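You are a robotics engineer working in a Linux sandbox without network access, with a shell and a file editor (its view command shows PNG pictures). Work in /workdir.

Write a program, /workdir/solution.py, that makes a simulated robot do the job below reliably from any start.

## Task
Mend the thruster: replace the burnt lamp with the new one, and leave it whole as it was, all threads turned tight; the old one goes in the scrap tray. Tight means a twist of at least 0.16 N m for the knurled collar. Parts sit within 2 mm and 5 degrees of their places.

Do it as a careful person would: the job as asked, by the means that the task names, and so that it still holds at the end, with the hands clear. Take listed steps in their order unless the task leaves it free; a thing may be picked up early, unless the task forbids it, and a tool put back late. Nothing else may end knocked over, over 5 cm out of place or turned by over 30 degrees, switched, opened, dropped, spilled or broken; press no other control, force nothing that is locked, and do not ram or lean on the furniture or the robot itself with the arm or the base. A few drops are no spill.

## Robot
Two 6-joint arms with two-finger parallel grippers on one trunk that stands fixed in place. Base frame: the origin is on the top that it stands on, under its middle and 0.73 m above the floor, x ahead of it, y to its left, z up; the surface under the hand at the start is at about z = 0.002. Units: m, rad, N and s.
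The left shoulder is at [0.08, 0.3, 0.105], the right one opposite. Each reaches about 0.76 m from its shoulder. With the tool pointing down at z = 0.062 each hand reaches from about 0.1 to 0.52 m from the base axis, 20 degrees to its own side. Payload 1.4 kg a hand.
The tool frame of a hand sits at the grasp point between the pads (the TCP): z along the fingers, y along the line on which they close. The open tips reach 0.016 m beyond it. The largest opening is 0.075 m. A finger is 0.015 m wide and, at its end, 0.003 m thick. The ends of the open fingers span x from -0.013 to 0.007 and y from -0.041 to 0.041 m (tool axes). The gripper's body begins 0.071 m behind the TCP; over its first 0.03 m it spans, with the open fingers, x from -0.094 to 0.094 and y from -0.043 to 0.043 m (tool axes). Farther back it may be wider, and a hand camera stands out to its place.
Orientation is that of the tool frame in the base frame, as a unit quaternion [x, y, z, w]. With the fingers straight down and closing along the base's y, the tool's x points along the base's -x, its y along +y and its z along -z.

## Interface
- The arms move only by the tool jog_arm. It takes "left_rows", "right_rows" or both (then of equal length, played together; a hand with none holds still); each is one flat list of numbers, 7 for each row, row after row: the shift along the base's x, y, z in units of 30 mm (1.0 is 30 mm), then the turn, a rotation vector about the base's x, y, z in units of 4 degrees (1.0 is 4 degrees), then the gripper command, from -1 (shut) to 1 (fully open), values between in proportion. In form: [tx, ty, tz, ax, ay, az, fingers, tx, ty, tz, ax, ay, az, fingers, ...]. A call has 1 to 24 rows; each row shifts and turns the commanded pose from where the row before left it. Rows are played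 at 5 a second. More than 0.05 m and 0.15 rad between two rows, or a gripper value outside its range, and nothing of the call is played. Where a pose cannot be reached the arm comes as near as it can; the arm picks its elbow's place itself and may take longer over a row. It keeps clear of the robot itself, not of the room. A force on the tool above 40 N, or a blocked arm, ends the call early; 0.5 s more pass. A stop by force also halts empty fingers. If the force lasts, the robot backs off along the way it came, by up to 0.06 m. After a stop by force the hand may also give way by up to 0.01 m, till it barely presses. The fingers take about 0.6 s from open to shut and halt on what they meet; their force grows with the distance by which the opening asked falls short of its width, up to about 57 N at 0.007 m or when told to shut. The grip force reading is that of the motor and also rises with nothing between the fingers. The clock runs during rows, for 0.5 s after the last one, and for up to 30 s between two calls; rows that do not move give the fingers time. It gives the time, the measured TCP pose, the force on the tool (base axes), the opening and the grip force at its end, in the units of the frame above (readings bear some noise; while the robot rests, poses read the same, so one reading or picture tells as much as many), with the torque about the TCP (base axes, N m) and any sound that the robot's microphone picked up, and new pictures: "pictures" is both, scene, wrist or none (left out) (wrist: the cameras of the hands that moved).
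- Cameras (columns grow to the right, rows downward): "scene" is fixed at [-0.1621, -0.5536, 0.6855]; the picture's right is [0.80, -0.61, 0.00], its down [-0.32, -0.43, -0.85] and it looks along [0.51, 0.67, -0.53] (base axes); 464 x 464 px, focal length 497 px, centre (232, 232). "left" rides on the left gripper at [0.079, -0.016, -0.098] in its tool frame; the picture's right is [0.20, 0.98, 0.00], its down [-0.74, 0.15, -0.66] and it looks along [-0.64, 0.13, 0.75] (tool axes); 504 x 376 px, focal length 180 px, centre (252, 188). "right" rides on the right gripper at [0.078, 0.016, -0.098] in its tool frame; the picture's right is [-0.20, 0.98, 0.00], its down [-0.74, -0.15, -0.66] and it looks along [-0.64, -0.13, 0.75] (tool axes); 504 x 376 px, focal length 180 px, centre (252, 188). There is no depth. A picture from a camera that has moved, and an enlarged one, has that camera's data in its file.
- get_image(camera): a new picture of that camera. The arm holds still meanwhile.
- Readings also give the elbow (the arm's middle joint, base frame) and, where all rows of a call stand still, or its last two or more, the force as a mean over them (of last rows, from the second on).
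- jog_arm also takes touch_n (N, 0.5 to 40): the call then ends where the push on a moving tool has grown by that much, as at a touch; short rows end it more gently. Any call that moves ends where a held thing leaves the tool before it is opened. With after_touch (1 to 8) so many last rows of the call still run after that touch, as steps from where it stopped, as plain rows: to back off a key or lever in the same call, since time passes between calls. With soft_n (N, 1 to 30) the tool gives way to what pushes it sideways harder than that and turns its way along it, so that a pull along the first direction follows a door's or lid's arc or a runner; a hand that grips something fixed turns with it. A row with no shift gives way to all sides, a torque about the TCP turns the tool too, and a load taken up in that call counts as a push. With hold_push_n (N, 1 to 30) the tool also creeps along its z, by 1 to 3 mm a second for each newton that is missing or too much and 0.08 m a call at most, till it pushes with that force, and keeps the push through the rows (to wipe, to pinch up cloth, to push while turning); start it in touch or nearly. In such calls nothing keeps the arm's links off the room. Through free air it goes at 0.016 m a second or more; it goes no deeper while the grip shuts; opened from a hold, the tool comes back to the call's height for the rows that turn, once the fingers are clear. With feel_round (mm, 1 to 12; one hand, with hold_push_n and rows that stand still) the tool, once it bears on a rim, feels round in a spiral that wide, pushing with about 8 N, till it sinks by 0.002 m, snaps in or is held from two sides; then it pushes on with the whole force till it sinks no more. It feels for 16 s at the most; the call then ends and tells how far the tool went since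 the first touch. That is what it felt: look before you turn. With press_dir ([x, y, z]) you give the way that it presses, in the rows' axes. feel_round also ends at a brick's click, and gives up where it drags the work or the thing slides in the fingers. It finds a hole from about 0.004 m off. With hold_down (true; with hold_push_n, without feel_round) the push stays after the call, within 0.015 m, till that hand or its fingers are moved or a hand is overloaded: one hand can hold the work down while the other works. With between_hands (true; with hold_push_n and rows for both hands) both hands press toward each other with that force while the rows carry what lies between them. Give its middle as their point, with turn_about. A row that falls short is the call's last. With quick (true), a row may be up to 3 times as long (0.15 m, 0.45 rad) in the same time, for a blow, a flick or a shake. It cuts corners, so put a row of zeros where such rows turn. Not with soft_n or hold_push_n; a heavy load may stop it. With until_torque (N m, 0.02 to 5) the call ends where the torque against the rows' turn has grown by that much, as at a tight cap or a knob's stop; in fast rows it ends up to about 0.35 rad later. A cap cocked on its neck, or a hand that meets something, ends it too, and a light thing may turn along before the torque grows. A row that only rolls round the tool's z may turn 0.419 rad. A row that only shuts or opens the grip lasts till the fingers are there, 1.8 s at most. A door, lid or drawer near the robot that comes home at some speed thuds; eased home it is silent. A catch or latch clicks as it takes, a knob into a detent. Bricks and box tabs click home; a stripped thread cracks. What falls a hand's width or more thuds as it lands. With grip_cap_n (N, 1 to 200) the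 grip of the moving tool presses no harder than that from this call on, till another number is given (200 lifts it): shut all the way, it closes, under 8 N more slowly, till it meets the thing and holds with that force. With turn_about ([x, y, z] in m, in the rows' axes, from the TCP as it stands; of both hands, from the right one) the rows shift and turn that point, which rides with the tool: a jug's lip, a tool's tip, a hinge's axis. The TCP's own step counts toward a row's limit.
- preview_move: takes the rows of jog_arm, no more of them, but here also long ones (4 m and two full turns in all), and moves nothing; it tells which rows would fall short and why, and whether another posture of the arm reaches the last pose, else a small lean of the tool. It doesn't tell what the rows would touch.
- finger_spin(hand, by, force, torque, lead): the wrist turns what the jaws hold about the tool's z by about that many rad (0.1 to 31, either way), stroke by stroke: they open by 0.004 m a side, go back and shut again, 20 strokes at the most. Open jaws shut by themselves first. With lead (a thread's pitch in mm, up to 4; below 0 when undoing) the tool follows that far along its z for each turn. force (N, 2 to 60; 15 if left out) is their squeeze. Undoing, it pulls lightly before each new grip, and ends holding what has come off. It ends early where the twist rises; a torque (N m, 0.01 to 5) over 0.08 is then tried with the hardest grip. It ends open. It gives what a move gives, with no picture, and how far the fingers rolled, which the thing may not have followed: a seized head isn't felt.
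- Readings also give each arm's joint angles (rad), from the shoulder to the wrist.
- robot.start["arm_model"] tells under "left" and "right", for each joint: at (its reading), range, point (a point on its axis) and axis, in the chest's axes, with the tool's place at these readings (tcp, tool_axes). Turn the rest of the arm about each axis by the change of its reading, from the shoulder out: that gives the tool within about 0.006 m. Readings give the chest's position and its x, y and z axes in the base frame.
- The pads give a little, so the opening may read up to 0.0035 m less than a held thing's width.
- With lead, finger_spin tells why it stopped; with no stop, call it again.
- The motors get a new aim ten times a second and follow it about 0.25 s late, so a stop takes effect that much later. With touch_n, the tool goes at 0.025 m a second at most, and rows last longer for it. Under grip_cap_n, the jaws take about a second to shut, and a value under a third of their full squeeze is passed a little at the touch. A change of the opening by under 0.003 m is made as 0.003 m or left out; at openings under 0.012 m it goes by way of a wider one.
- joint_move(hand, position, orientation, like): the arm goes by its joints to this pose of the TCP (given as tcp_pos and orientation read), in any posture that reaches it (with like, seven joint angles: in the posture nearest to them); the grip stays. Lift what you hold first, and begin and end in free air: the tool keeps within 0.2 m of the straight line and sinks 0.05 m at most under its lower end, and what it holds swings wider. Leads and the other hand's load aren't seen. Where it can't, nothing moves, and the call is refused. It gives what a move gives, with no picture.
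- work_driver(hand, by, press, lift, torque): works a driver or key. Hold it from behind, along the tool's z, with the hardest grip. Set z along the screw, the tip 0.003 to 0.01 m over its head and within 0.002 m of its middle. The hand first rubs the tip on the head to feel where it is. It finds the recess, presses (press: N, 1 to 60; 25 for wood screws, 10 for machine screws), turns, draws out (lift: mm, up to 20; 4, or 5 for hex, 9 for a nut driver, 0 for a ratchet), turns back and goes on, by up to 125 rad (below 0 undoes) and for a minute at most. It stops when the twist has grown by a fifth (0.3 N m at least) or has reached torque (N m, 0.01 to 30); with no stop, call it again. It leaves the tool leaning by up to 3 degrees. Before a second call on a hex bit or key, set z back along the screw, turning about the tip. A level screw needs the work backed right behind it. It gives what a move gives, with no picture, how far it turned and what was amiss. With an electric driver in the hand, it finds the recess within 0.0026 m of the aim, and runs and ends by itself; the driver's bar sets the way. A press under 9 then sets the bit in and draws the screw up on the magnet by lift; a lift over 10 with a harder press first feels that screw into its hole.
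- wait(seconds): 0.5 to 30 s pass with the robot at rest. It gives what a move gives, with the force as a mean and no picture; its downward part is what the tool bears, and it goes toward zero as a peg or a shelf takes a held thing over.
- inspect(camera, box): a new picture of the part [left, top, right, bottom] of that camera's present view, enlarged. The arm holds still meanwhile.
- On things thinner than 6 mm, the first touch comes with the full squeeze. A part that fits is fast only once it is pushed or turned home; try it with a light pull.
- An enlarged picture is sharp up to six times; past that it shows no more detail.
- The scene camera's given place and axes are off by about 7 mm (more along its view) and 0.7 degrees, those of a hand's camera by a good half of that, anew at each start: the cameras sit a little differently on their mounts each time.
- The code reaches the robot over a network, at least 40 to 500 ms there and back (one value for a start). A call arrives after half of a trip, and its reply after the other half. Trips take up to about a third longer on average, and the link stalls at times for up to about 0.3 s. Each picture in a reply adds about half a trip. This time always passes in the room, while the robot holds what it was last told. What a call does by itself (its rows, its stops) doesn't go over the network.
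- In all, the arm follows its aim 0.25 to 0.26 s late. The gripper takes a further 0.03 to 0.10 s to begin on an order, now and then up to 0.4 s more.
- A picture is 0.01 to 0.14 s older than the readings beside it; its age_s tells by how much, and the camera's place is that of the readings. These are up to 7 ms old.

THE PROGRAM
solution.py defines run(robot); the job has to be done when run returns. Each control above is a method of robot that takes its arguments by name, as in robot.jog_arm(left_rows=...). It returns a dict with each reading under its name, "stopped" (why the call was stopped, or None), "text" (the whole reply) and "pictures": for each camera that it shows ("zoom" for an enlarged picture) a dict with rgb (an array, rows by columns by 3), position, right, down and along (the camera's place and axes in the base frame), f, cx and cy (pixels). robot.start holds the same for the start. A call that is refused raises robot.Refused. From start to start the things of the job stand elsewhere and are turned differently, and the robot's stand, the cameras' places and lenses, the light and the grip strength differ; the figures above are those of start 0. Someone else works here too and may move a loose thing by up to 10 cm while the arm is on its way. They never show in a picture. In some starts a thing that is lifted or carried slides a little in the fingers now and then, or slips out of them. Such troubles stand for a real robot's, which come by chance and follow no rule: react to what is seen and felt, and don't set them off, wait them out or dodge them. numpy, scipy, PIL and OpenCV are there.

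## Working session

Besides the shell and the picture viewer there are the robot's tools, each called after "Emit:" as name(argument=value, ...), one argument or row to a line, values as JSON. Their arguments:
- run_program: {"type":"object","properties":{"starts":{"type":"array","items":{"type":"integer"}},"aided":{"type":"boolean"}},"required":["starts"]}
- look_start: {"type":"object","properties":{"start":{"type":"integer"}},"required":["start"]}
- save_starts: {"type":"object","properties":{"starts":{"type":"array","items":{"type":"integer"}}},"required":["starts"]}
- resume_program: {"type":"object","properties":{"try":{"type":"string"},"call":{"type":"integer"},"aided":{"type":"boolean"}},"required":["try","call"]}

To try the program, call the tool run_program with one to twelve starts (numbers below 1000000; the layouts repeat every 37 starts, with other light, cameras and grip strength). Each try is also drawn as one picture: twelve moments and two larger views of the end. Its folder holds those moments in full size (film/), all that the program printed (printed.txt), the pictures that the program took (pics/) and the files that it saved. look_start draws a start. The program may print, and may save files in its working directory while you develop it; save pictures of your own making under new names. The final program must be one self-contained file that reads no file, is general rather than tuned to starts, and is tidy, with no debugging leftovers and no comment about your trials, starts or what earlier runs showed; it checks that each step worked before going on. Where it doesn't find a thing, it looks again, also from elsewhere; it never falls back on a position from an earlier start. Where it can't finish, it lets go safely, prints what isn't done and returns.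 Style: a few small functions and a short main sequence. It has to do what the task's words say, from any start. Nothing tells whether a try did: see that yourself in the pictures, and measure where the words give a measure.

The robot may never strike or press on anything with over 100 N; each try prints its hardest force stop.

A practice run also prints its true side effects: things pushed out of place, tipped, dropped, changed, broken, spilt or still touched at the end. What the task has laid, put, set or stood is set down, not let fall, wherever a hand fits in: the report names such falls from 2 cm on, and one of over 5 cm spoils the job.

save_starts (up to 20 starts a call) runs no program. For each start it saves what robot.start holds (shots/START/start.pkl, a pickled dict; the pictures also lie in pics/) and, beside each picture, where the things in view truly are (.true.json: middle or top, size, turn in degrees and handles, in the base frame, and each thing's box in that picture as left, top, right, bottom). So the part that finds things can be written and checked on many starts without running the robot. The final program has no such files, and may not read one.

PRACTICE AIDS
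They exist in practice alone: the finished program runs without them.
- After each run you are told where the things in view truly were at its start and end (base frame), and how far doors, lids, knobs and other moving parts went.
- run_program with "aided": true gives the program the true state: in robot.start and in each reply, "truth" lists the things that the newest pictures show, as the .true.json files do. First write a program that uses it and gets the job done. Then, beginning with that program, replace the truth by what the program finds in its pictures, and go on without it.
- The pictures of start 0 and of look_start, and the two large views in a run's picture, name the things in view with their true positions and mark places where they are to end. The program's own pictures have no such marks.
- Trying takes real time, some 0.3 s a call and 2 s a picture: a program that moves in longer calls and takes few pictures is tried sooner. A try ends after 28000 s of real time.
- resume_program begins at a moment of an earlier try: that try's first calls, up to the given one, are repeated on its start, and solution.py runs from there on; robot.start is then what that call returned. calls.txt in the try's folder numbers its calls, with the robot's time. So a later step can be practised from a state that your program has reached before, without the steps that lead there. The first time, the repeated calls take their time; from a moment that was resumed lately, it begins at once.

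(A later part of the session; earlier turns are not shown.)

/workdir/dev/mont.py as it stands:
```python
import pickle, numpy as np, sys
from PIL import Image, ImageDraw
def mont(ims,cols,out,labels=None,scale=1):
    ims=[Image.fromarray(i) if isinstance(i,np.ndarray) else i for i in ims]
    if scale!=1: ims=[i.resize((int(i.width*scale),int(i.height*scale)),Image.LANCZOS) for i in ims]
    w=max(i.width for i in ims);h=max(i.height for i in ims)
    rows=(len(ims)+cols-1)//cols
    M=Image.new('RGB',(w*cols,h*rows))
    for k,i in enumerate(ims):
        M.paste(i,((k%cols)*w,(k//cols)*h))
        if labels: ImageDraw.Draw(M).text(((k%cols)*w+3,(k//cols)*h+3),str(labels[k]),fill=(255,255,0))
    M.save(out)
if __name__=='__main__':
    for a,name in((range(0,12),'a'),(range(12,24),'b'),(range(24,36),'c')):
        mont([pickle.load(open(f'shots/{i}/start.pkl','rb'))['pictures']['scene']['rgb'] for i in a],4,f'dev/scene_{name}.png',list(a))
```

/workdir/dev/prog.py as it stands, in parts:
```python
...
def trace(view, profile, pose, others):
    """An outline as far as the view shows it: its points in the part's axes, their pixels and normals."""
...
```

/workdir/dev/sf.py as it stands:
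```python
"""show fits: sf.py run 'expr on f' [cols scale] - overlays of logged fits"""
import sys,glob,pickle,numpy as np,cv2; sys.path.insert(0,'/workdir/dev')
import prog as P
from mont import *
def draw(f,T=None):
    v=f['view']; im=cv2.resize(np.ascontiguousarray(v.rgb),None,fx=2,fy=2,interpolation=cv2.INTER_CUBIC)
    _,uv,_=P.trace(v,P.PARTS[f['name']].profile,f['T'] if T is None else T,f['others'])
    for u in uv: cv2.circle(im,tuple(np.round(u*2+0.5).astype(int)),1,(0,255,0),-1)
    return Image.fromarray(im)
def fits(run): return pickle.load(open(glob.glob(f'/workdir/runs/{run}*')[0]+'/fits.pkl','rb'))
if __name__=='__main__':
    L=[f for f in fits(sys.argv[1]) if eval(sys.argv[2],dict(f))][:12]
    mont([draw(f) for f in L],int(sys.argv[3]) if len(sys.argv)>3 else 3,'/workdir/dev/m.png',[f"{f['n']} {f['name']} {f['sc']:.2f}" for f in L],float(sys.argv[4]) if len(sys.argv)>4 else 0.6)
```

Emit:
run_program(
  starts=[30,9,7,12,16,21,22,23,25,26],
  aided=true,
)

```text
start 30: the program crashed; ended at 1650 s after 853 calls; force stops 0; side effects: none; picture: runs/032_start30/film.png
truly, at the start (base frame, m): thruster body middle [0.339, 0.162, 0.058], turned -45.0 degrees; lamp middle [0.149, 0.247, 0.012], turned -7.0 degrees; thruster dome middle [0.339, 0.162, 0.132], turned -45.0 degrees; knurled collar middle [0.339, 0.162, 0.114], turned -45.0 degrees; scrap top [0.199, 0.12, 0.006], turned -3.0 degrees; landing leg middle [0.341, -0.213, 0.044], turned 180.0 degrees; landing leg middle [0.341, -0.169, 0.044], turned -180.0 degrees; leaflet middle [0.549, 0.23, 0.133], turned -90.0 degrees; leaflet middle [0.544, -0.392, 0.133], turned -90.0 degrees; moon base middle [0.27, -0.362, 0.037], turned -90.0 degrees; landing leg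 middle [0.341, -0.125, 0.044], turned -180.0 degrees; scrap tray middle [0.199, 0.12, 0.013], turned -3.0 degrees; white fuel tank middle [0.18, -0.087, 0.024], turned -90.0 degrees
truly, at the end (base frame, m): thruster body middle [0.336, 0.162, 0.058], turned -42.0 degrees; lamp middle [0.149, 0.247, 0.012], turned -7.0 degrees; vane cage middle [0.34, 0.373, 0.013], turned -1.0 degrees; thruster dome middle [0.279, 0.283, 0.02], turned -23.0 degrees; knurled collar middle [0.37, 0.283, 0.01], turned 30.0 degrees; burnt lamp middle [0.201, 0.117, 0.016], turned -66.0 degrees; scrap top [0.199, 0.12, 0.006], turned -3.0 degrees; landing leg middle [0.341, -0.213, 0.044], turned 180.0 degrees; scrap tray middle [0.199, 0.12, 0.013], turned -3.0 degrees; landing leg middle [0.341, -0.169, 0.044], turned -180.0 degrees; leaflet middle [0.544, -0.392, 0.133], turned -90.0 degrees; moon base middle [0.27, -0.362, 0.037], turned -90.0 degrees; landing leg middle [0.341, -0.125, 0.044], turned -180.0 degrees; landing leg middle [0.341, -0.081, 0.044], turned -180.0 degrees; orange fuel tank middle [0.24, -0.152, 0.024], turned -90.0 degrees; white fuel tank middle [0.18, -0.087, 0.024], turned -90.0 degrees
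Once more: the fingers haven't shut on the new lamp.
Once more: the fingers haven't shut on the new lamp.
Once more: the fingers haven't shut on the new lamp.
Once more: the fingers haven't shut on the new lamp.
Once more: the fingers haven't shut on the new lamp.
Once more: the fingers haven't shut on the new lamp.
Once more: the fingers haven't shut on the new lamp.
Once more: the fingers haven't shut on the new lamp.
Once more: the fingers haven't shut on the new lamp.
Once more: the fingers haven't shut on the new lamp.
Once more: the fingers haven't shut on the new lamp.
Once more: the fingers haven't shut on the new lamp.
Can't put the new lamp in: the new lamp keeps getting away. Not done: put the new lamp in; put the cage back; put the dome back; screw the collar tight
Traceback (most recent call last):
  File "solution.py", line 3, in run
    def run(robot): wrap.run(robot)
                    ~~~~~~~~^^^^^^^
  File "/workdir/dev/wrap.py", line 123, in run
    else: P.run(spy)
          ~~~~~^^^^^
  File "/workdir/dev/prog.py", line 1075, in run
    withdraw(bench)
    ~~~~~~~~^^^^^^^
  File "/workdir/dev/prog.py", line 1051, in withdraw
    hand.move(moved(hand.pose, UP * max(0, 0.21 - hand.pose[2, 3])), 0.012)
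    ~~~~~~~~~^^^^^^^^^^^^^^^^^^^^^^^^^^^^^^^^^^^^^^^^^^^^^^^^^^^^^^^^^^^^^^
  File "/workdir/dev/prog.py", line 482, in move
    through = self.follow([moved(start, step * (i + 1) / n) for i in range(n)], rest=1)
  File "/workdir/dev/prog.py", line 465, in follow
    last, aim = self.arm.pose(aim), self.reach(pose, aim)
                                    ~~~~~~~~~~^^^^^^^^^^^
  File "/workdir/dev/prog.py", line 459, in reach
    raise Trouble("a place is out of reach")
prog.Trouble: a place is out of reach

start 9: the program ran to its end; ended at 920 s after 645 calls; force stops 0; side effects: none; picture: runs/032_start9/film.png
truly, at the start (base frame, m): thruster body middle [0.244, 0.156, 0.058], turned -97.0 degrees; lamp middle [0.214, 0.022, 0.012], turned 139.0 degrees; thruster dome middle [0.244, 0.156, 0.132], turned -97.0 degrees; knurled collar middle [0.244, 0.156, 0.114], turned -97.0 degrees; scrap top [0.364, 0.203, 0.006], turned 70.0 degrees; landing leg middle [0.391, -0.263, 0.044], turned 180.0 degrees; landing leg middle [0.391, -0.219, 0.044], turned -180.0 degrees; landing leg middle [0.391, -0.175, 0.044], turned -180.0 degrees; scrap tray middle [0.364, 0.203, 0.013], turned 70.0 degrees; white fuel tank middle [0.29, -0.262, 0.024], turned -90.0 degrees; orange fuel tank middle [0.29, -0.202, 0.024], turned -90.0 degrees; moon base middle [0.32, -0.412, 0.037], turned -90.0 degrees; landing leg middle [0.391, -0.131, 0.044], turned -180.0 degrees; orange fuel tank middle [0.22, -0.262, 0.024], turned -90.0 degrees; leaflet middle [0.588, 0.188, 0.133], turned -89.0 degrees; leaflet middle [0.594, -0.442, 0.133], turned -90.0 degrees
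truly, at the end (base frame, m): thruster body middle [0.24, 0.162, 0.058], turned -108.0 degrees; thruster dome middle [0.24, 0.162, 0.132], turned -114.0 degrees; knurled collar middle [0.24, 0.162, 0.114], turned -67.0 degrees; landing leg middle [0.391, -0.263, 0.044], turned 180.0 degrees; landing leg middle [0.391, -0.219, 0.044], turned -180.0 degrees; landing leg middle [0.391, -0.175, 0.044], turned -180.0 degrees; white fuel tank middle [0.29, -0.262, 0.024], turned -90.0 degrees; orange fuel tank middle [0.29, -0.202, 0.024], turned -90.0 degrees; moon base middle [0.32, -0.412, 0.037], turned -90.0 degrees; landing leg middle [0.391, -0.131, 0.044], turned -180.0 degrees; orange fuel tank middle [0.22, -0.262, 0.024], turned -90.0 degrees; scrap tray middle [0.364, 0.203, 0.013], turned 70.0 degrees; leaflet middle [0.594, -0.442, 0.133], turned -90.0 degrees; white fuel tank middle [0.23, -0.137, 0.024], turned -90.0 degrees; leaflet middle [0.588, 0.188, 0.133], turned -89.0 degrees

start 7: the program ran to its end; ended at 855 s after 653 calls; force stops 0; side effects: none; picture: runs/032_start7/film.png
truly, at the start (base frame, m): thruster body middle [0.386, 0.143, 0.058], turned -79.0 degrees; lamp middle [0.374, -0.027, 0.012], turned -99.0 degrees; thruster dome middle [0.386, 0.143, 0.132], turned -79.0 degrees; knurled collar middle [0.386, 0.143, 0.114], turned -79.0 degrees; scrap top [0.3, 0.283, 0.006], turned -90.0 degrees; landing leg middle [0.441, -0.263, 0.044], turned 180.0 degrees; landing leg middle [0.441, -0.219, 0.044], turned -180.0 degrees; white fuel tank middle [0.34, -0.262, 0.024], turned -90.0 degrees; scrap tray middle [0.3, 0.283, 0.013], turned -90.0 degrees; landing leg middle [0.441, -0.175, 0.044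], turned -180.0 degrees; orange fuel tank middle [0.34, -0.202, 0.024], turned -90.0 degrees; moon base middle [0.37, -0.412, 0.037], turned -90.0 degrees; orange fuel tank middle [0.27, -0.262, 0.024], turned -90.0 degrees; landing leg middle [0.441, -0.131, 0.044], turned -180.0 degrees; white fuel tank middle [0.28, -0.137, 0.024], turned -90.0 degrees; leaflet middle [0.643, 0.21, 0.133], turned -90.0 degrees
truly, at the end (base frame, m): thruster body middle [0.385, 0.145, 0.058], turned -85.0 degrees; thruster dome middle [0.385, 0.145, 0.132], turned -92.0 degrees; knurled collar middle [0.385, 0.145, 0.114], turned -52.0 degrees; burnt lamp middle [0.302, 0.285, 0.016], turned -57.0 degrees; scrap top [0.3, 0.283, 0.006], turned -90.0 degrees; landing leg middle [0.441, -0.263, 0.044], turned 180.0 degrees; landing leg middle [0.441, -0.219, 0.044], turned -180.0 degrees; white fuel tank middle [0.34, -0.262, 0.024], turned -90.0 degrees; landing leg middle [0.441, -0.175, 0.044], turned -180.0 degrees; orange fuel tank middle [0.34, -0.202, 0.024], turned -90.0 degrees; moon base middle [0.37, -0.412, 0.037], turned -90.0 degrees; orange fuel tank middle [0.27, -0.262, 0.024], turned -90.0 degrees; landing leg middle [0.441, -0.131, 0.044], turned -180.0 degrees; white fuel tank middle [0.28, -0.137, 0.024], turned -90.0 degrees; scrap tray middle [0.3, 0.283, 0.013], turned -90.0 degrees; leaflet middle [0.644, -0.442, 0.133], turned -90.0 degrees

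start 12: the program ran to its end; ended at 734 s after 632 calls; force stops 0; side effects: none; picture: runs/032_start12/film.png
truly, at the start (base frame, m): thruster body middle [0.297, 0.188, 0.058], turned -100.0 degrees; lamp middle [0.318, 0.089, 0.012], turned -91.0 degrees; thruster dome middle [0.297, 0.188, 0.132], turned -100.0 degrees; knurled collar middle [0.297, 0.188, 0.114], turned -100.0 degrees; scrap top [0.311, 0.001, 0.006], turned 94.0 degrees; landing leg middle [0.441, -0.263, 0.044], turned 180.0 degrees; landing leg middle [0.441, -0.219, 0.044], turned -180.0 degrees; white fuel tank middle [0.34, -0.262, 0.024], turned -90.0 degrees; landing leg middle [0.441, -0.175, 0.044], turned -180.0 degrees; orange fuel tank middle [0.34, -0.202, 0.024], turned -90.0 degrees; moon base middle [0.37, -0.412, 0.037], turned -90.0 degrees; orange fuel tank middle [0.27, -0.262, 0.024], turned -90.0 degrees; landing leg middle [0.441, -0.131, 0.044], turned -180.0 degrees; leaflet middle [0.636, 0.178, 0.133], turned -90.0 degrees; leaflet middle [0.644, -0.442, 0.133], turned -90.0 degrees; scrap tray middle [0.311, 0.001, 0.013], turned 94.0 degrees
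truly, at the end (base frame, m): thruster body middle [0.294, 0.191, 0.058], turned -106.0 degrees; thruster dome middle [0.294, 0.191, 0.132], turned -94.0 degrees; knurled collar middle [0.294, 0.191, 0.114], turned -53.0 degrees; burnt lamp middle [0.313, -0.002, 0.016], turned -116.0 degrees; scrap top [0.311, 0.001, 0.006], turned 94.0 degrees; landing leg middle [0.441, -0.263, 0.044], turned 180.0 degrees; landing leg middle [0.441, -0.219, 0.044], turned -180.0 degrees; white fuel tank middle [0.34, -0.262, 0.024], turned -90.0 degrees; landing leg middle [0.441, -0.175, 0.044], turned -180.0 degrees; orange fuel tank middle [0.34, -0.202, 0.024], turned -90.0 degrees; moon base middle [0.37, -0.412, 0.037], turned -90.0 degrees; orange fuel tank middle [0.27, -0.262, 0.024], turned -90.0 degrees; landing leg middle [0.441, -0.131, 0.044], turned -180.0 degrees; scrap tray middle [0.311, 0.001, 0.013], turned 94.0 degrees; leaflet middle [0.644, -0.442, 0.133], turned -90.0 degrees; leaflet middle [0.636, 0.178, 0.133], turned -90.0 degrees

start 16: the program ran to its end; ended at 730 s after 630 calls; force stops 0; side effects: none; picture: runs/032_start16/film.png
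truly, at the start (base frame, m): thruster body middle [0.392, 0.229, 0.058], turned -149.0 degrees; lamp middle [0.259, 0.06, 0.012], turned -148.0 degrees; thruster dome middle [0.392, 0.229, 0.132], turned -149.0 degrees; knurled collar middle [0.392, 0.229, 0.114], turned -149.0 degrees; scrap top [0.356, 0.024, 0.006], turned 107.0 degrees; landing leg middle [0.441, -0.263, 0.044], turned 180.0 degrees; landing leg middle [0.441, -0.219, 0.044], turned -180.0 degrees; white fuel tank middle [0.34, -0.262, 0.024], turned -90.0 degrees; landing leg middle [0.441, -0.175, 0.044], turned -180.0 degrees; orange fuel tank middle [0.34, -0.202, 0.024], turned -90.0 degrees; moon base middle [0.37, -0.412, 0.037], turned -90.0 degrees; orange fuel tank middle [0.27, -0.262, 0.024], turned -90.0 degrees; landing leg middle [0.441, -0.131, 0.044], turned -180.0 degrees; leaflet middle [0.644, -0.442, 0.133], turned -90.0 degrees; scrap tray middle [0.356, 0.024, 0.013], turned 107.0 degrees; leaflet middle [0.647, 0.192, 0.133], turned -90.0 degrees
truly, at the end (base frame, m): thruster body middle [0.391, 0.23, 0.058], turned -154.0 degrees; thruster dome middle [0.391, 0.23, 0.132], turned -153.0 degrees; knurled collar middle [0.391, 0.23, 0.114], turned -104.0 degrees; burnt lamp middle [0.36, 0.02, 0.016], turned 178.0 degrees; scrap top [0.356, 0.024, 0.006], turned 107.0 degrees; landing leg middle [0.441, -0.263, 0.044], turned 180.0 degrees; landing leg middle [0.441, -0.219, 0.044], turned -180.0 degrees; white fuel tank middle [0.34, -0.262, 0.024], turned -90.0 degrees; landing leg middle [0.441, -0.175, 0.044], turned -180.0 degrees; orange fuel tank middle [0.34, -0.202, 0.024], turned -90.0 degrees; moon base middle [0.37, -0.412, 0.037], turned -90.0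 degrees; orange fuel tank middle [0.27, -0.262, 0.024], turned -90.0 degrees; landing leg middle [0.441, -0.131, 0.044], turned -180.0 degrees; leaflet middle [0.644, -0.442, 0.133], turned -90.0 degrees; leaflet middle [0.647, 0.192, 0.133], turned -90.0 degrees; scrap tray middle [0.356, 0.024, 0.013], turned 107.0 degrees

start 21: the program ran to its end; ended at 1112 s after 719 calls; force stops 0; side effects: none; picture: runs/032_start21/film.png
truly, at the start (base frame, m): thruster body middle [0.428, 0.157, 0.058], turned -68.0 degrees; lamp middle [0.272, 0.104, 0.012], turned -130.0 degrees; thruster dome middle [0.428, 0.157, 0.132], turned -68.0 degrees; knurled collar middle [0.428, 0.157, 0.114], turned -68.0 degrees; scrap top [0.3, 0.283, 0.006], turned -90.0 degrees; landing leg middle [0.441, -0.263, 0.044], turned 180.0 degrees; landing leg middle [0.441, -0.219, 0.044], turned -180.0 degrees; white fuel tank middle [0.34, -0.262, 0.024], turned -90.0 degrees; scrap tray middle [0.3, 0.283, 0.013], turned -90.0 degrees; landing leg middle [0.441, -0.175, 0.044], turned -180.0 degrees; orange fuel tank middle [0.34, -0.202, 0.024], turned -90.0 degrees; moon base middle [0.37, -0.412, 0.037], turned -90.0 degrees; orange fuel tank middle [0.27, -0.262, 0.024], turned -90.0 degrees; landing leg middle [0.441, -0.131, 0.044], turned -180.0 degrees; white fuel tank middle [0.28, -0.137, 0.024], turned -90.0 degrees; leaflet middle [0.644, 0.183, 0.133], turned -90.0 degrees
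truly, at the end (base frame, m): thruster body middle [0.428, 0.158, 0.058], turned -72.0 degrees; thruster dome middle [0.428, 0.158, 0.132], turned -73.0 degrees; knurled collar middle [0.428, 0.158, 0.114], turned -18.0 degrees; burnt lamp middle [0.303, 0.284, 0.016], turned -51.0 degrees; scrap top [0.3, 0.283, 0.006], turned -90.0 degrees; landing leg middle [0.441, -0.263, 0.044], turned 180.0 degrees; landing leg middle [0.441, -0.219, 0.044], turned -180.0 degrees; white fuel tank middle [0.34, -0.262, 0.024], turned -90.0 degrees; landing leg middle [0.441, -0.175, 0.044], turned -180.0 degrees; orange fuel tank middle [0.34, -0.202, 0.024], turned -90.0 degrees; moon base middle [0.37, -0.412, 0.037], turned -90.0 degrees; orange fuel tank middle [0.27, -0.262, 0.024], turned -90.0 degrees; landing leg middle [0.441, -0.131, 0.044], turned -180.0 degrees; white fuel tank middle [0.28, -0.137, 0.024], turned -90.0 degrees; leaflet middle [0.644, 0.183, 0.133], turned -90.0 degrees; scrap tray middle [0.3, 0.283, 0.013], turned -90.0 degrees

start 22: the program ran to its end; ended at 945 s after 650 calls; force stops 0; side effects: none; picture: runs/032_start22/film.png
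truly, at the start (base frame, m): thruster body middle [0.344, 0.129, 0.058], turned -76.0 degrees; lamp middle [0.275, -0.022, 0.012], turned 71.0 degrees; thruster dome middle [0.344, 0.129, 0.132], turned -76.0 degrees; knurled collar middle [0.344, 0.129, 0.114], turned -76.0 degrees; scrap top [0.3, 0.283, 0.006], turned -90.0 degrees; landing leg middle [0.441, -0.263, 0.044], turned 180.0 degrees; landing leg middle [0.441, -0.219, 0.044], turned -180.0 degrees; white fuel tank middle [0.34, -0.262, 0.024], turned -90.0 degrees; scrap tray middle [0.3, 0.283, 0.013], turned -90.0 degrees; landing leg middle [0.441, -0.175, 0.044], turned -180.0 degrees; orange fuel tank middle [0.34, -0.202, 0.024], turned -90.0 degrees; moon base middle [0.37, -0.412, 0.037], turned -90.0 degrees; orange fuel tank middle [0.27, -0.262, 0.024], turned -90.0 degrees; landing leg middle [0.441, -0.131, 0.044], turned -180.0 degrees; leaflet middle [0.635, 0.176, 0.133], turned -90.0 degrees; leaflet middle [0.644, -0.442, 0.133], turned -90.0 degrees
truly, at the end (base frame, m): thruster body middle [0.342, 0.13, 0.058], turned -76.0 degrees; thruster dome middle [0.342, 0.129, 0.132], turned -63.0 degrees; knurled collar middle [0.342, 0.13, 0.114], turned 24.0 degrees; burnt lamp middle [0.305, 0.286, 0.016], turned -48.0 degrees; scrap top [0.3, 0.283, 0.006], turned -90.0 degrees; landing leg middle [0.441, -0.263, 0.044], turned 180.0 degrees; landing leg middle [0.441, -0.219, 0.044], turned -180.0 degrees; white fuel tank middle [0.34, -0.262, 0.024], turned -90.0 degrees; landing leg middle [0.441, -0.175, 0.044], turned -180.0 degrees; orange fuel tank middle [0.34, -0.202, 0.024], turned -90.0 degrees; moon base middle [0.37, -0.412, 0.037], turned -90.0 degrees;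 orange fuel tank middle [0.27, -0.262, 0.024], turned -90.0 degrees; landing leg middle [0.441, -0.131, 0.044], turned -180.0 degrees; scrap tray middle [0.3, 0.283, 0.013], turned -90.0 degrees; leaflet middle [0.644, -0.442, 0.133], turned -90.0 degrees; leaflet middle [0.635, 0.176, 0.133], turned -90.0 degrees
Once more: the collar has moved.

start 23: the program ran to its end; ended at 751 s after 641 calls; force stops 0; side effects: none; picture: runs/032_start23/film.png
truly, at the start (base frame, m): thruster body middle [0.354, 0.139, 0.058], turned -42.0 degrees; lamp middle [0.416, 0.033, 0.012], turned -113.0 degrees; thruster dome middle [0.354, 0.139, 0.132], turned -42.0 degrees; knurled collar middle [0.354, 0.139, 0.114], turned -42.0 degrees; scrap top [0.3, 0.283, 0.006], turned -90.0 degrees; landing leg middle [0.441, -0.263, 0.044], turned 180.0 degrees; landing leg middle [0.441, -0.219, 0.044], turned -180.0 degrees; white fuel tank middle [0.34, -0.262, 0.024], turned -90.0 degrees; scrap tray middle [0.3, 0.283, 0.013], turned -90.0 degrees; landing leg middle [0.441, -0.175, 0.044], turned -180.0 degrees; orange fuel tank middle [0.34, -0.202, 0.024], turned -90.0 degrees; moon base middle [0.37, -0.412, 0.037], turned -90.0 degrees; orange fuel tank middle [0.27, -0.262, 0.024], turned -90.0 degrees; landing leg middle [0.441, -0.131, 0.044], turned -180.0 degrees; white fuel tank middle [0.28, -0.137, 0.024], turned -90.0 degrees; leaflet middle [0.642, 0.217, 0.133], turned -88.0 degrees
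truly, at the end (base frame, m): thruster body middle [0.353, 0.141, 0.058], turned -47.0 degrees; thruster dome middle [0.354, 0.141, 0.132], turned -50.0 degrees; knurled collar middle [0.353, 0.141, 0.114], turned 12.0 degrees; burnt lamp middle [0.302, 0.284, 0.016], turned -16.0 degrees; scrap top [0.3, 0.283, 0.006], turned -90.0 degrees; landing leg middle [0.441, -0.263, 0.044], turned 180.0 degrees; landing leg middle [0.441, -0.219, 0.044], turned -180.0 degrees; white fuel tank middle [0.34, -0.262, 0.024], turned -90.0 degrees; landing leg middle [0.441, -0.175, 0.044], turned -180.0 degrees; orange fuel tank middle [0.34, -0.202, 0.024], turned -90.0 degrees; moon base middle [0.37, -0.412, 0.037], turned -90.0 degrees; orange fuel tank middle [0.27, -0.262, 0.024], turned -90.0 degrees; landing leg middle [0.441, -0.131, 0.044], turned -180.0 degrees; white fuel tank middle [0.28, -0.137, 0.024], turned -90.0 degrees; scrap tray middle [0.3, 0.283, 0.013], turned -90.0 degrees; leaflet middle [0.644, -0.442, 0.133], turned -90.0 degrees

start 25: the program ran to its end; ended at 1075 s after 648 calls; force stops 0; side effects: none; picture: runs/032_start25/film.png
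truly, at the start (base frame, m): thruster body middle [0.413, 0.129, 0.058], turned -46.0 degrees; lamp middle [0.338, -0.042, 0.012], turned 147.0 degrees; thruster dome middle [0.413, 0.129, 0.132], turned -46.0 degrees; knurled collar middle [0.413, 0.129, 0.114], turned -46.0 degrees; scrap top [0.3, 0.283, 0.006], turned -90.0 degrees; landing leg middle [0.441, -0.263, 0.044], turned 180.0 degrees; landing leg middle [0.441, -0.219, 0.044], turned -180.0 degrees; white fuel tank middle [0.34, -0.262, 0.024], turned -90.0 degrees; scrap tray middle [0.3, 0.283, 0.013], turned -90.0 degrees; landing leg middle [0.441, -0.175, 0.044], turned -180.0 degrees; orange fuel tank middle [0.34, -0.202, 0.024], turned -90.0 degrees; moon base middle [0.37, -0.412, 0.037], turned -90.0 degrees; orange fuel tank middle [0.27, -0.262, 0.024], turned -90.0 degrees; landing leg middle [0.441, -0.131, 0.044], turned -180.0 degrees; leaflet middle [0.643, 0.189, 0.133], turned -91.0 degrees; leaflet middle [0.644, -0.442, 0.133], turned -90.0 degrees
truly, at the end (base frame, m): thruster body middle [0.413, 0.131, 0.058], turned -51.0 degrees; thruster dome middle [0.413, 0.131, 0.132], turned -49.0 degrees; knurled collar middle [0.413, 0.131, 0.114], turned -2.0 degrees; burnt lamp middle [0.301, 0.284, 0.016], turned -15.0 degrees; scrap top [0.3, 0.283, 0.006], turned -90.0 degrees; landing leg middle [0.441, -0.263, 0.044], turned 180.0 degrees; landing leg middle [0.441, -0.219, 0.044], turned -180.0 degrees; white fuel tank middle [0.34, -0.262, 0.024], turned -90.0 degrees; landing leg middle [0.441, -0.175, 0.044], turned -180.0 degrees; orange fuel tank middle [0.34, -0.202, 0.024], turned -90.0 degrees; moon base middle [0.37, -0.412, 0.037], turned -90.0 degrees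; orange fuel tank middle [0.27, -0.262, 0.024], turned -90.0 degrees; landing leg middle [0.441, -0.131, 0.044], turned -180.0 degrees; leaflet middle [0.643, 0.189, 0.133], turned -91.0 degrees; scrap tray middle [0.3, 0.283, 0.013], turned -90.0 degrees; leaflet middle [0.644, -0.442, 0.133], turned -90.0 degrees

start 26: the program ran to its end; ended at 654 s after 616 calls; force stops 0; side effects: none; picture: runs/032_start26/film.png
truly, at the start (base frame, m): thruster body middle [0.385, 0.1, 0.058], turned -20.0 degrees; lamp middle [0.254, 0.066, 0.012], turned 139.0 degrees; thruster dome middle [0.385, 0.1, 0.132], turned -20.0 degrees; knurled collar middle [0.385, 0.1, 0.114], turned -20.0 degrees; scrap top [0.3, 0.283, 0.006], turned -90.0 degrees; landing leg middle [0.441, -0.263, 0.044], turned 180.0 degrees; landing leg middle [0.441, -0.219, 0.044], turned -180.0 degrees; white fuel tank middle [0.34, -0.262, 0.024], turned -90.0 degrees; scrap tray middle [0.3, 0.283, 0.013], turned -90.0 degrees; landing leg middle [0.441, -0.175, 0.044], turned -180.0 degrees; orange fuel tank middle [0.34, -0.202, 0.024], turned -90.0 degrees; moon base middle [0.37, -0.412, 0.037], turned -90.0 degrees; landing leg middle [0.441, -0.131, 0.044], turned -180.0 degrees; white fuel tank middle [0.28, -0.137, 0.024], turned -90.0 degrees; leaflet middle [0.639, 0.177, 0.133], turned -89.0 degrees; leaflet middle [0.644, -0.442, 0.133], turned -90.0 degrees
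truly, at the end (base frame, m): thruster body middle [0.385, 0.1, 0.058], turned -20.0 degrees; lamp middle [0.31, 0.013, 0.012], turned 141.0 degrees; vane cage middle [0.459, 0.294, 0.013], turned 13.0 degrees; thruster dome middle [0.269, 0.173, 0.02], turned -19.0 degrees; knurled collar middle [0.408, 0.213, 0.01], turned 55.0 degrees; burnt lamp middle [0.303, 0.284, 0.016], turned 6.0 degrees; scrap top [0.3, 0.283, 0.006], turned -90.0 degrees; landing leg middle [0.441, -0.263, 0.044], turned 180.0 degrees; landing leg middle [0.441, -0.219, 0.044], turned -180.0 degrees; white fuel tank middle [0.34, -0.262, 0.024], turned -90.0 degrees; landing leg middle [0.441, -0.175, 0.044], turned -180.0 degrees; orange fuel tank middle [0.34, -0.202, 0.024], turned -90.0 degrees; moon base middle [0.37, -0.412, 0.037], turned -90.0 degrees; orange fuel tank middle [0.27, -0.262, 0.024], turned -90.0 degrees; landing leg middle [0.441, -0.131, 0.044], turned -180.0 degrees; white fuel tank middle [0.28, -0.137, 0.024], turned -90.0 degrees
Can't put the new lamp in: the new lamp doesn't go down to its place. Not done: put the new lamp in; put the cage back; put the dome back; screw the collar tight
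```

```bash
cd /workdir; python3 dev/tr.py 032 9 7 12 16 21 22 23 25 | grep -v "^ *$" | cut -c1-250; cat > dev/sh.sh <<'EOF'
#!/bin/bash
# sh.sh run from to
awk -v a=$2 -v b=$3 '{n=$1; gsub(/[^0-9]/,"",n); if(n+0>=a && n+0<=b) print}' /workdir/runs/$1/trace.txt | sed 's/ burnt lamp\[.*//' | sed -E 's/(steer [0-9]+ left \S+) .*((\(\S+\) ){3}\(\S+\))$/\1 \2/' | cut -c1-${4:-180}
EOF
chmod +x dev/sh.sh; grep STEP runs/032_start30/trace.txt runs/032_start26/trace.txt | cut -c1-70
```

```text
== 032_start12
[628]    nip True idle 0.06 .. 0.13 0.17 0.19 0.2 0.31 0.25 0.39 0.51 0.57 body[0.294, 0.191, 0.058]y-106t0 collar[0.294, 0.191, 0.114]y-53t0
[632] END real 558s elbow 0.3221 corner [[ 162. -106.]
   lowest {'head': 0.6, 'new lamp': 0.62, 'collar': 0.69, 'dome': 0.63, 'cage': 0.56, 'burnt lamp': 0.63, 'neck': 0.63}
== 032_start16
[626]    nip True idle 0.05 .. 0.13 0.15 0.18 0.26 0.32 0.31 0.32 0.47 0.59 body[0.391, 0.23, 0.058]y-154t0 collar[0.391, 0.23, 0.114]y-104t0
[630] END real 570s elbow 0.324 corner [[ 152. -106.]
   lowest {'head': 0.49, 'new lamp': 0.58, 'collar': 0.67, 'dome': 0.71, 'cage': 0.53, 'burnt lamp': 0.57, 'neck': 0.61}
== 032_start21
   slid? 19.5 [251]    fit cage [427.3 154.1 152.6] x35 tilt1@63 sc0.50 hold[ 2.  -0.1 17.4][-14.9   1. ]
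   slid? 17.4 [258]    fit cage [290.9   0.1  23.9] d[-0.3  0.3  0.2] tilt0@173 sc0.60 hold[ 1.2  0.3 19.2][-15.7   0.5]
[423]    steer 14 left 4.9 (-0 ,5.2|5) (-0.1,0.1,5.2|4) (0.3,0.8,4.8|4) (-0.2,0.0,5.1|3) (-0.3,-0.4,4.9|4)
   slid? 20.8 [434]    fit cage [426.8 155.2 132.9] d[-1.8  0.3 -2.4] tilt0@-23 sc0.45 hold[ 3.6 -0.  22.7][-15.8   0.4]
   slid? 22.7 [434]    fit cage [428.6 155.  130.8] x35 tilt2@-28 sc0.57 hold[ 2.5  0.5 25.2][-16.9   0.3]
[715]    nip True idle 0.05 .. 0.11 0.21 0.16 0.22 0.27 0.33 0.29 0.6 0.59 body[0.428, 0.158, 0.058]y-72t0 collar[0.428, 0.158, 0.114]y-18t0
[719] END real 712s elbow 0.3319 corner [[ 162. -108.]
   lowest {'new lamp': 0.55, 'head': 0.72, 'collar': 0.67, 'dome': 0.66, 'cage': 0.45, 'burnt lamp': 0.59, 'neck': 0.63}
== 032_start22
[336]    steer 18 left 3.7 (0. -0.3,3.7|3) (0.3,0.0,3.7|5) (0.3,0.0,3.6|5) (0.4,0.0,3.7|5) (0.4,0.0,3.7|5)
[646]    nip True idle 0.06 .. 0.1 0.2 0.24 0.24 0.29 0.27 0.27 0.48 0.62 body[0.342, 0.13, 0.058]y-76t0 collar[0.342, 0.13, 0.114]y24t0
[650] END real 697s elbow 0.32 corner [[ 162. -106.]
   lowest {'head': 0.65, 'new lamp': 0.63, 'collar': 0.66, 'dome': 0.73, 'cage': 0.54, 'burnt lamp': 0.62, 'neck': 0.65}
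   Once more: the collar has moved.
== 032_start23
   slid? 21.0 [223]    fit cage [480.  333.   24.4] d[-1.5  0.4  1. ] tilt0@132 sc0.62 hold[ 1.3  0.2 19.4][-15.   -0.1]
[637]    nip True idle 0.04 .. 0.08 0.16 0.27 0.2 0.27 0.26 0.23 0.45 0.47 body[0.353, 0.141, 0.058]y-47t0 collar[0.353, 0.141, 0.114]y12t0
[641] END real 569s elbow 0.32 corner [[162. -96.]
   lowest {'head': 0.59, 'new lamp': 0.54, 'collar': 0.65, 'dome': 0.7, 'cage': 0.47, 'burnt lamp': 0.57, 'neck': 0.63}
== 032_start25
   slid? 28.0 [272]    fit burnt lamp [304.  293.5  27. ] d[ 0.4 -0.1 -1.7] tilt1@144 sc0.64 hold[ 3.   0.6 29.8][-15.1   0. ]
[644]    nip True idle 0.04 .. 0.02 0.16 0.23 0.2 0.29 0.33 0.28 0.6 0.58 body[0.413, 0.131, 0.058]y-51t0 collar[0.413, 0.131, 0.114]y-3t0
[648] END real 668s elbow 0.3212 corner [[162. -96.]
   lowest {'head': 0.48, 'new lamp': 0.54, 'collar': 0.68, 'dome': 0.61, 'cage': 0.49, 'burnt lamp': 0.55, 'neck': 0.58}
== 032_start7
   slid? 29.1 [279]    fit burnt lamp [303.3 291.9  25.6] d[-0.1 -0.  -2.4] tilt1@155 sc0.63 hold[ 3.6  0.5 31.4][-15.3   0.1]
   slid? 27.5 [327]    fit new lamp [389.3 147.7 131.3] d[-0.8  0.3 -3.3] tilt1@1 sc0.54 hold[ 2.7  0.5 30.1][-15.3  -0. ]
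   slid? 18.8 [380]    fit cage [384.1 137.7 133. ] d[ 0.  -0.  -2.1] tilt2@146 sc0.46 hold[ 1.   0.5 20.8][-12.1   0.1]
[649]    nip True idle 0.05 .. 0.19 0.16 0.21 0.25 0.26 0.28 0.35 0.49 0.55 body[0.385, 0.145, 0.058]y-85t0 collar[0.385, 0.145, 0.114]y-52t0
[653] END real 630s elbow 0.3251 corner [[162. -96.]
   lowest {'head': 0.41, 'new lamp': 0.54, 'collar': 0.65, 'dome': 0.63, 'cage': 0.46, 'burnt lamp': 0.53, 'neck': 0.58}
== 032_start9
   slid? 21.3 [245]    fit cage [411.3 309.5  23.4] d[ 0.4  0.1 -2.1] tilt1@166 sc0.66 hold[ 1.   0.6 23.4][-14.9   0.2]
[641]    nip True idle 0.03 .. 0.15 0.16 0.22 0.26 0.27 0.31 0.29 0.55 0.39 body[0.241, 0.161, 0.058]y-107t0 collar[0.241, 0.161, 0.114]y-67t0
[645] END real 621s elbow 0.3341 corner [[ 112. -108.]
   lowest {'head': 0.7, 'new lamp': 0.56, 'collar': 0.7, 'dome': 0.69, 'cage': 0.56, 'burnt lamp': 0.61, 'neck': 0.62}
runs/032_start30/trace.txt:[0] STEP 0 find the thruster, the new lamp 
runs/032_start30/trace.txt:[40] STEP 1 take the collar off real 78s th
runs/032_start30/trace.txt:[162] STEP 2 take the dome off real 249s th
runs/032_start30/trace.txt:[209] STEP 3 take the cage off real 299s th
runs/032_start30/trace.txt:[253] STEP 4 put the burnt lamp in the scra
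runs/032_start30/trace.txt:[298] STEP 5 put the new lamp in real 398s 
runs/032_start26/trace.txt:[0] STEP 0 find the thruster, the new lamp 
runs/032_start26/trace.txt:[18] STEP 1 take the collar off real 20s th
runs/032_start26/trace.txt:[157] STEP 2 take the dome off real 164s th
runs/032_start26/trace.txt:[204] STEP 3 take the cage off real 208s th
runs/032_start26/trace.txt:[248] STEP 4 put the burnt lamp in the scra
runs/032_start26/trace.txt:[291] STEP 5 put the new lamp in real 283s 
```

```bash
cd /workdir; dev/sh.sh 032_start30 0 40 | grep -E "fit|tray|eye" | head -40; dev/sh.sh 032_start30 298 345; echo; dev/sh.sh 032_start26 291 440 | grep -v "look True"
```

```text
[0] STEP 0 find the thruster, the new lamp and the scrap tray real 0s thruster body[0.339, 0.162, 0.058]y-45t0
[5]    fit head [349.4 159.6 106.5] d[-4.6 -2.4  0. ]  sc0.58 
[5]    tray None
[6]    eye None
[10]    fit new lamp [170.3 148.5   2. ] d[-9.7  4.5  0. ]  sc0.15 
[10]    fit new lamp [170.3 149.4  21.8] x26 tilt179@-111 sc0.32 
[11]    fit new lamp [195.7  81.3   2. ] d[-0.3  1.3  0. ]  sc0.10 
[11]    fit new lamp [204.5  92.4   9.8] x26 tilt97@-111 sc0.13 
[11]    tray [212.  118.    6.5]
[12]    eye None
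[16]    fit new lamp [200.5  87.9   6.5] d[-7.5  7.9  0. ]  sc0.10 
[16]    fit new lamp [220.   96.2  15.2] x26 tilt78@-89 sc0.18 
[17]    fit new lamp [253.1 145.    2. ] d[-6.9 13.   0. ]  sc0.27 
[17]    fit new lamp [236.4 147.8  26.1] x26 tilt103@-10 sc0.28 
[18]    eye [ 3.1  0.1 -4.4]
[22]    eye None
[26]    eye None
[30]    fit new lamp [159.5 244.9   2. ] d[-0.5  2.9  0. ]  sc0.77 
[31]    eye None
[35]    eye [ 14.3   3.4 -21.4]
[39]    eye [ 3.   0.1 -4.3]
[298]    fit burnt lamp [211.4 113.5   6.5] d[-0.6 -0.5  0. ]  sc0.79 
[298] STEP 5 put the new lamp in real 398s thruster body[0.336, 0.162, 0.058]y-42t0
[298]    spin -90 at [159.5 244.9   2. ] ease 8.9
[304]    fit new lamp [159.4 243.8   2.2] d[-0.1 -1.2  0.2] tilt0@-7 sc0.78 
[305]   !! jog_arm:  left hand out of reach, approached as far as the arm can: row 1 (row 1: the arm would meet the robot's body; short by 0.007 m and 0.0 rad) w 0.038
[307]    fit new lamp [159.3 243.7   2.1] d[-0.1 -0.  -0.1] tilt0@-4 sc0.76 
[308]   !! jog_arm:  left hand out of reach, approached as far as the arm can: row 1 (row 1: the arm would meet the robot's body; short by 0.009 m and 0.0 rad) w 0.038
[310]    fit new lamp [159.5 243.9   2.3] d[0.1 0.2 0.2] tilt0@-80 sc0.75 
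[311]   !! jog_arm:  left hand out of reach, approached as far as the arm can: row 1 (row 1: the arm would meet the robot's body; short by 0.031 m and 0.017 rad) w 0.038
[312]   !! jog_arm:  left hand out of reach, approached as far as the arm can: row 1 (row 1: the arm would meet the robot's body; short by 0.032 m and 0.017 rad) w 0.038
[313]   !! jog_arm:  left hand out of reach, approached as far as the arm can: row 1 (row 1: the arm would meet the robot's body; short by 0.032 m and 0.017 rad) w 0.038
[314]   !! jog_arm:  left hand out of reach, approached as far as the arm can: row 1 (row 1: the arm would meet the robot's body; short by 0.032 m and 0.017 rad) w 0.038
[315]   !! jog_arm:  left hand out of reach, approached as far as the arm can: row 1 (row 1: the arm would meet the robot's body; short by 0.032 m and 0.017 rad) w 0.038
[316]   !! jog_arm:  left hand out of reach, approached as far as the arm can: row 1 (row 1: the arm would meet the robot's body; short by 0.032 m and 0.017 rad) w 0.038
[317]   !! jog_arm:  left hand out of reach, approached as far as the arm can: row 1 (row 1: the arm would meet the robot's body; short by 0.032 m and 0.017 rad) w 0.038
[318]   !! jog_arm:  left hand out of reach, approached as far as the arm can: row 1 (row 1: the arm would meet the robot's body; short by 0.033 m and 0.017 rad) w 0.038
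[318]    settle 8 [ 1.2  2.  40.1] (2.3,1.4,40.3|1) (2.3,1.4,40.3|0) (2.3,1.4,40.3|1) (2.2,1.4,40.2|0) (2.2,1.4,40.2|0) (2.2,1.4,40.2|0) (2.2,1.4,40.2|0) (2.2,1.4,40.2|-0) [1.1 0.1
[325]    look True [-3.2 -4.9  0.3] [0.1 0.  0.2] bias [ 0.5 -0.7 -0.2 -2.  -1.8 -1.3]
[326]    fit new lamp [228.1  83.4   2. ] d[ 4.1 11.4  0. ]  sc0.11 
[326]    fit new lamp [240.   94.8  16. ] x26 tilt94@-111 sc0.17 
[330]    fit new lamp [173.9 141.4   6.5] d[-14.1  -2.6   0. ]  sc0.19 
[330]    fit new lamp [182.4 146.4  21.8] x26 tilt89@176 sc0.24 
[331]    fit new lamp [219.9  82.    2. ] d[7.9 4.  0. ]  sc0.13 
[331]    fit new lamp [230.3  90.4  10. ] x26 tilt97@-124 sc0.19 
[335]    fit new lamp [209.5  89.3   6.5] d[7.5 9.3 0. ]  sc0.11 
[335]    fit new lamp [195.2  68.1  37.2] x26 tilt92@84 sc0.16 
[336]    fit new lamp [170.3 149.1   2. ] d[-3.7 -0.9  0. ]  sc0.26 
[336]    fit new lamp [170.7 148.9  17.5] x26 tilt180@56 sc0.35 
[337]    fit new lamp [249.4  83.4   2. ] d[ -6.6 -14.6   0. ]  sc0.24 
[337]    fit new lamp [238.7  84.4  13.4] x26 tilt111@-11 sc0.37 

[291]    fit burnt lamp [303.7 281.2   6.5] d[-0.3 -0.8  0. ]  sc0.72 
[291] STEP 5 put the new lamp in real 283s thruster body[0.385, 0.1, 0.058]y-20t0
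[291]    spin 0 at [254.2  62.9   2. ] ease 25.0
[297]    fit new lamp [254.   63.3   2.6] d[-0.2  0.4  0.6] tilt0@-109 sc0.67 
[300]    fit new lamp [254.1  63.3   2.5] d[ 0.1 -0.  -0.2] tilt0@-75 sc0.58 
[303]    fit new lamp [254.2  63.2   2.5] d[ 0.1 -0.2  0. ] tilt0@-119 sc0.67 
[310]    settle 7 [0.6 0.8 3.6] (0.1,-0.7,0.2|-0) (0.1,-0.7,0.3|1) (-0.9,-0.0,-0.4|0) (-0.4,-0.2,-1.1|0) (-0.7,-0.4,-1.1|0) (-0.1,0.4,-0.9|-0) (-0.2,0.2,-0.4|0) [ 0.  -0.1 -0. ]
[311]   shut_on new lamp w0.0188 T-0.01 lamp[0.253, 0.066, 0.012]y139t0
[320]    steer 9 left -0.8 (-0.3,0.2,-9.3|-1) (0.7,-0.5,-4.1|-2) (0.0,-0.7,-1.5|0) (0.6,-0.3,0.8|-0)
[321]    fit new lamp [255.5  63.2  38.2] d[ 0.7  0.3 -0.1] tilt0@-85 sc0.55 hold[ 1.7  0.6 26.9][-15.1  -0.3]
[326]    fit new lamp [384.4  92.7 131.3] d[-0. -0.  0.] tilt1@12 sc0.54 hold[ 1.7  0.6 26.8][-14.9  -0.1]
[327]    fit neck [385.6  97.5 114. ] d[ 0.1 -0.3  0. ]  sc0.72 
[343]    steer 13 left 11.0 (-0.1,-0.0,10.9|4) (-0.1,0.1,11.0|4) (-0.1,0.1,11.0|4) (-0.3,-0.6,11.0|3)
[350]    steer 7 left -1.8 (0.6,0.7,-4.8|-1) (0.8,-0.1,-1.0|-2) (0.1,0.5,-0.9|-1) (-0.3,0.4,1.8|-1)
[353]    fit new lamp [385.9  98.7 132.8] d[-0.1 -0.1 -0. ] tilt0@-3 sc0.58 hold[ 1.7  0.5 26.8][-15.    0.1]
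[354]    fit neck [385.7  97.5 114. ] d[0.  0.1 0. ]  sc0.72 
[370]    steer 15 left 10.3 (-0.3,0.8,10.6|2) (-0.2,0.7,10.4|4) (-0.9,-0.7,10.4|1) (-0.3,0.2,10.3|6)
[377]    steer 7 left -0.3 (0.5,-0.8,-7.3|0) (0.2,-0.3,-3.5|-0) (0.3,0.1,-0.9|-1) (0.5,-0.3,0.3|0)
[380]    fit new lamp [384.7  96.5 134. ] d[-0.1  0.   0. ] tilt1@-8 sc0.58 hold[ 1.7  0.5 26.8][-15.3   0.2]
[381]    fit neck [385.7  97.5 114. ] d[-0. -0.  0.]  sc0.70 
[394]    steer 13 left 10.6 (-0.3,0.2,10.7|3) (-0.3,0.2,10.7|4) (-0.3,0.2,10.6|2) (-0.2,0.2,10.6|5)
[401]    steer 7 left -2.5 (0.7,-0.1,-5.0|-0) (0.2,-0.2,-3.0|-2) (-0.8,0.8,-1.7|-0) (0.4,0.7,2.5|-1)
[404]    fit new lamp [384.8  97.3 136.3] d[ 0. -0. -0.] tilt0@92 sc0.57 hold[ 1.7  0.5 26.8][-15.3   0.2]
[405]    fit neck [385.6  97.5 114. ] d[-0.  0.  0.]  sc0.71 
[420]    steer 14 left 10.6 (-0.3,-0.5,10.8|4) (-0.4,-0.7,10.6|3) (0.0,-0.3,10.6|4) (-0.2,-0.6,10.6|6)
[428]    steer 8 left -0.1 (1.0,0.7,-6.2|-1) (0.6,0.2,-3.2|0) (0.5,0.4,-1.8|-1) (0.4,0.5,0.1|-0)
[431]    fit new lamp [386.   98.2 133.8] d[ 0.3  0.4 -0.3] tilt0@-24 sc0.56 hold[ 1.7  0.5 26.8][-15.4   0.1]
[432]    fit neck [385.8  97.9 114. ] d[0.1 0.4 0. ]  sc0.63 
```

```bash
cd /workdir; dev/sh.sh 032_start26 0 18 | grep -E "eye|fit";  dev/sh.sh 032_start26 248 270 | grep -vE "look True"; dev/sh.sh 032_start26 433 620 | grep -E "steer .* left (1|9|8)|fit neck" | cut -c1-120; python3 dev/sf.py 032_start26 'n in (326,327,353,354)' 4 1.0
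```

```text
[5]    fit head [385.5  97.9 106.5] d[ 3.5 -2.1  0. ]  sc0.66 
[6]    fit new lamp [254.2  62.9   2. ] d[ 0.2 -1.1  0. ]  sc0.68 
[7]    eye [-1.4  5.5  5.3]
[11]    eye [-1.4  5.4  5.2]
[248]    fit cage [459.3 291.4   2. ] d[-0.7  1.4  0. ]  sc0.97 
[248] STEP 4 put the burnt lamp in the scrap tray real 250s thruster body[0.385, 0.1, 0.058]y-20t0
[254]    fit burnt lamp [385.6  97.  105.7] d[ 0.1 -0.7  0. ]  sc0.67 
[257]    fit burnt lamp [385.8  97.1 105.7] d[0.2 0.1 0. ]  sc0.63 
[260]    fit burnt lamp [385.6  97.1 105.7] d[-0.2  0.   0. ]  sc0.60 
[263]   shut_on burnt lamp w0.0188 T-0.01
[447]    steer 15 left 10.1 (-0.6,0.3,10.4|4) (-0.7,0.2,10.2|2) (-0.5,-0.3,10.1|5) (-0.4,-0.2,10.1|5)
[459]    fit neck [385.6  97.5 114. ] d[-0.2 -0.4  0. ]  sc0.72 
[476]    steer 16 left 10.1 (-0.4,0.0,10.5|7) (-0.6,-0.3,10.4|3) (-0.1,0.3,10.4|6) (-0.3,-0.1,10.1|7)
[488]    fit neck [385.7  97.5 114. ] d[0.2 0.  0. ]  sc0.70 
[504]    steer 15 left 10.3 (-0.5,0.2,10.5|5) (-0.5,0.2,10.6|4) (-0.5,0.2,10.3|2) (-0.5,-0.0,10.3|6)
[515]    fit neck [385.7  97.5 114. ] d[-0.  0.  0.]  sc0.71 
[532]    steer 17 left 10.5 (0.0,0.5,10.6|6) (0.0,0.5,10.6|6) (-0.7,-0.7,10.7|3) (-0.3,-0.3,10.5|7)
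[544]    fit neck [385.7  97.5 114. ] d[-0. -0.  0.]  sc0.72 
[558]    steer 14 left 10.5 (-0.2,0.6,10.6|1) (-0.6,-0.2,10.8|4) (-0.5,-0.1,10.7|4) (0.2,0.5,10.5|3)
[569]    fit neck [385.6  97.5 114. ] d[-0.1 -0.   0. ]  sc0.73 
[585]    steer 15 left 10.2 (-0.7,-0.2,10.7|3) (-1.0,-0.2,10.7|3) (-0.2,0.8,10.3|8) (-0.3,0.6,10.2|5)
```

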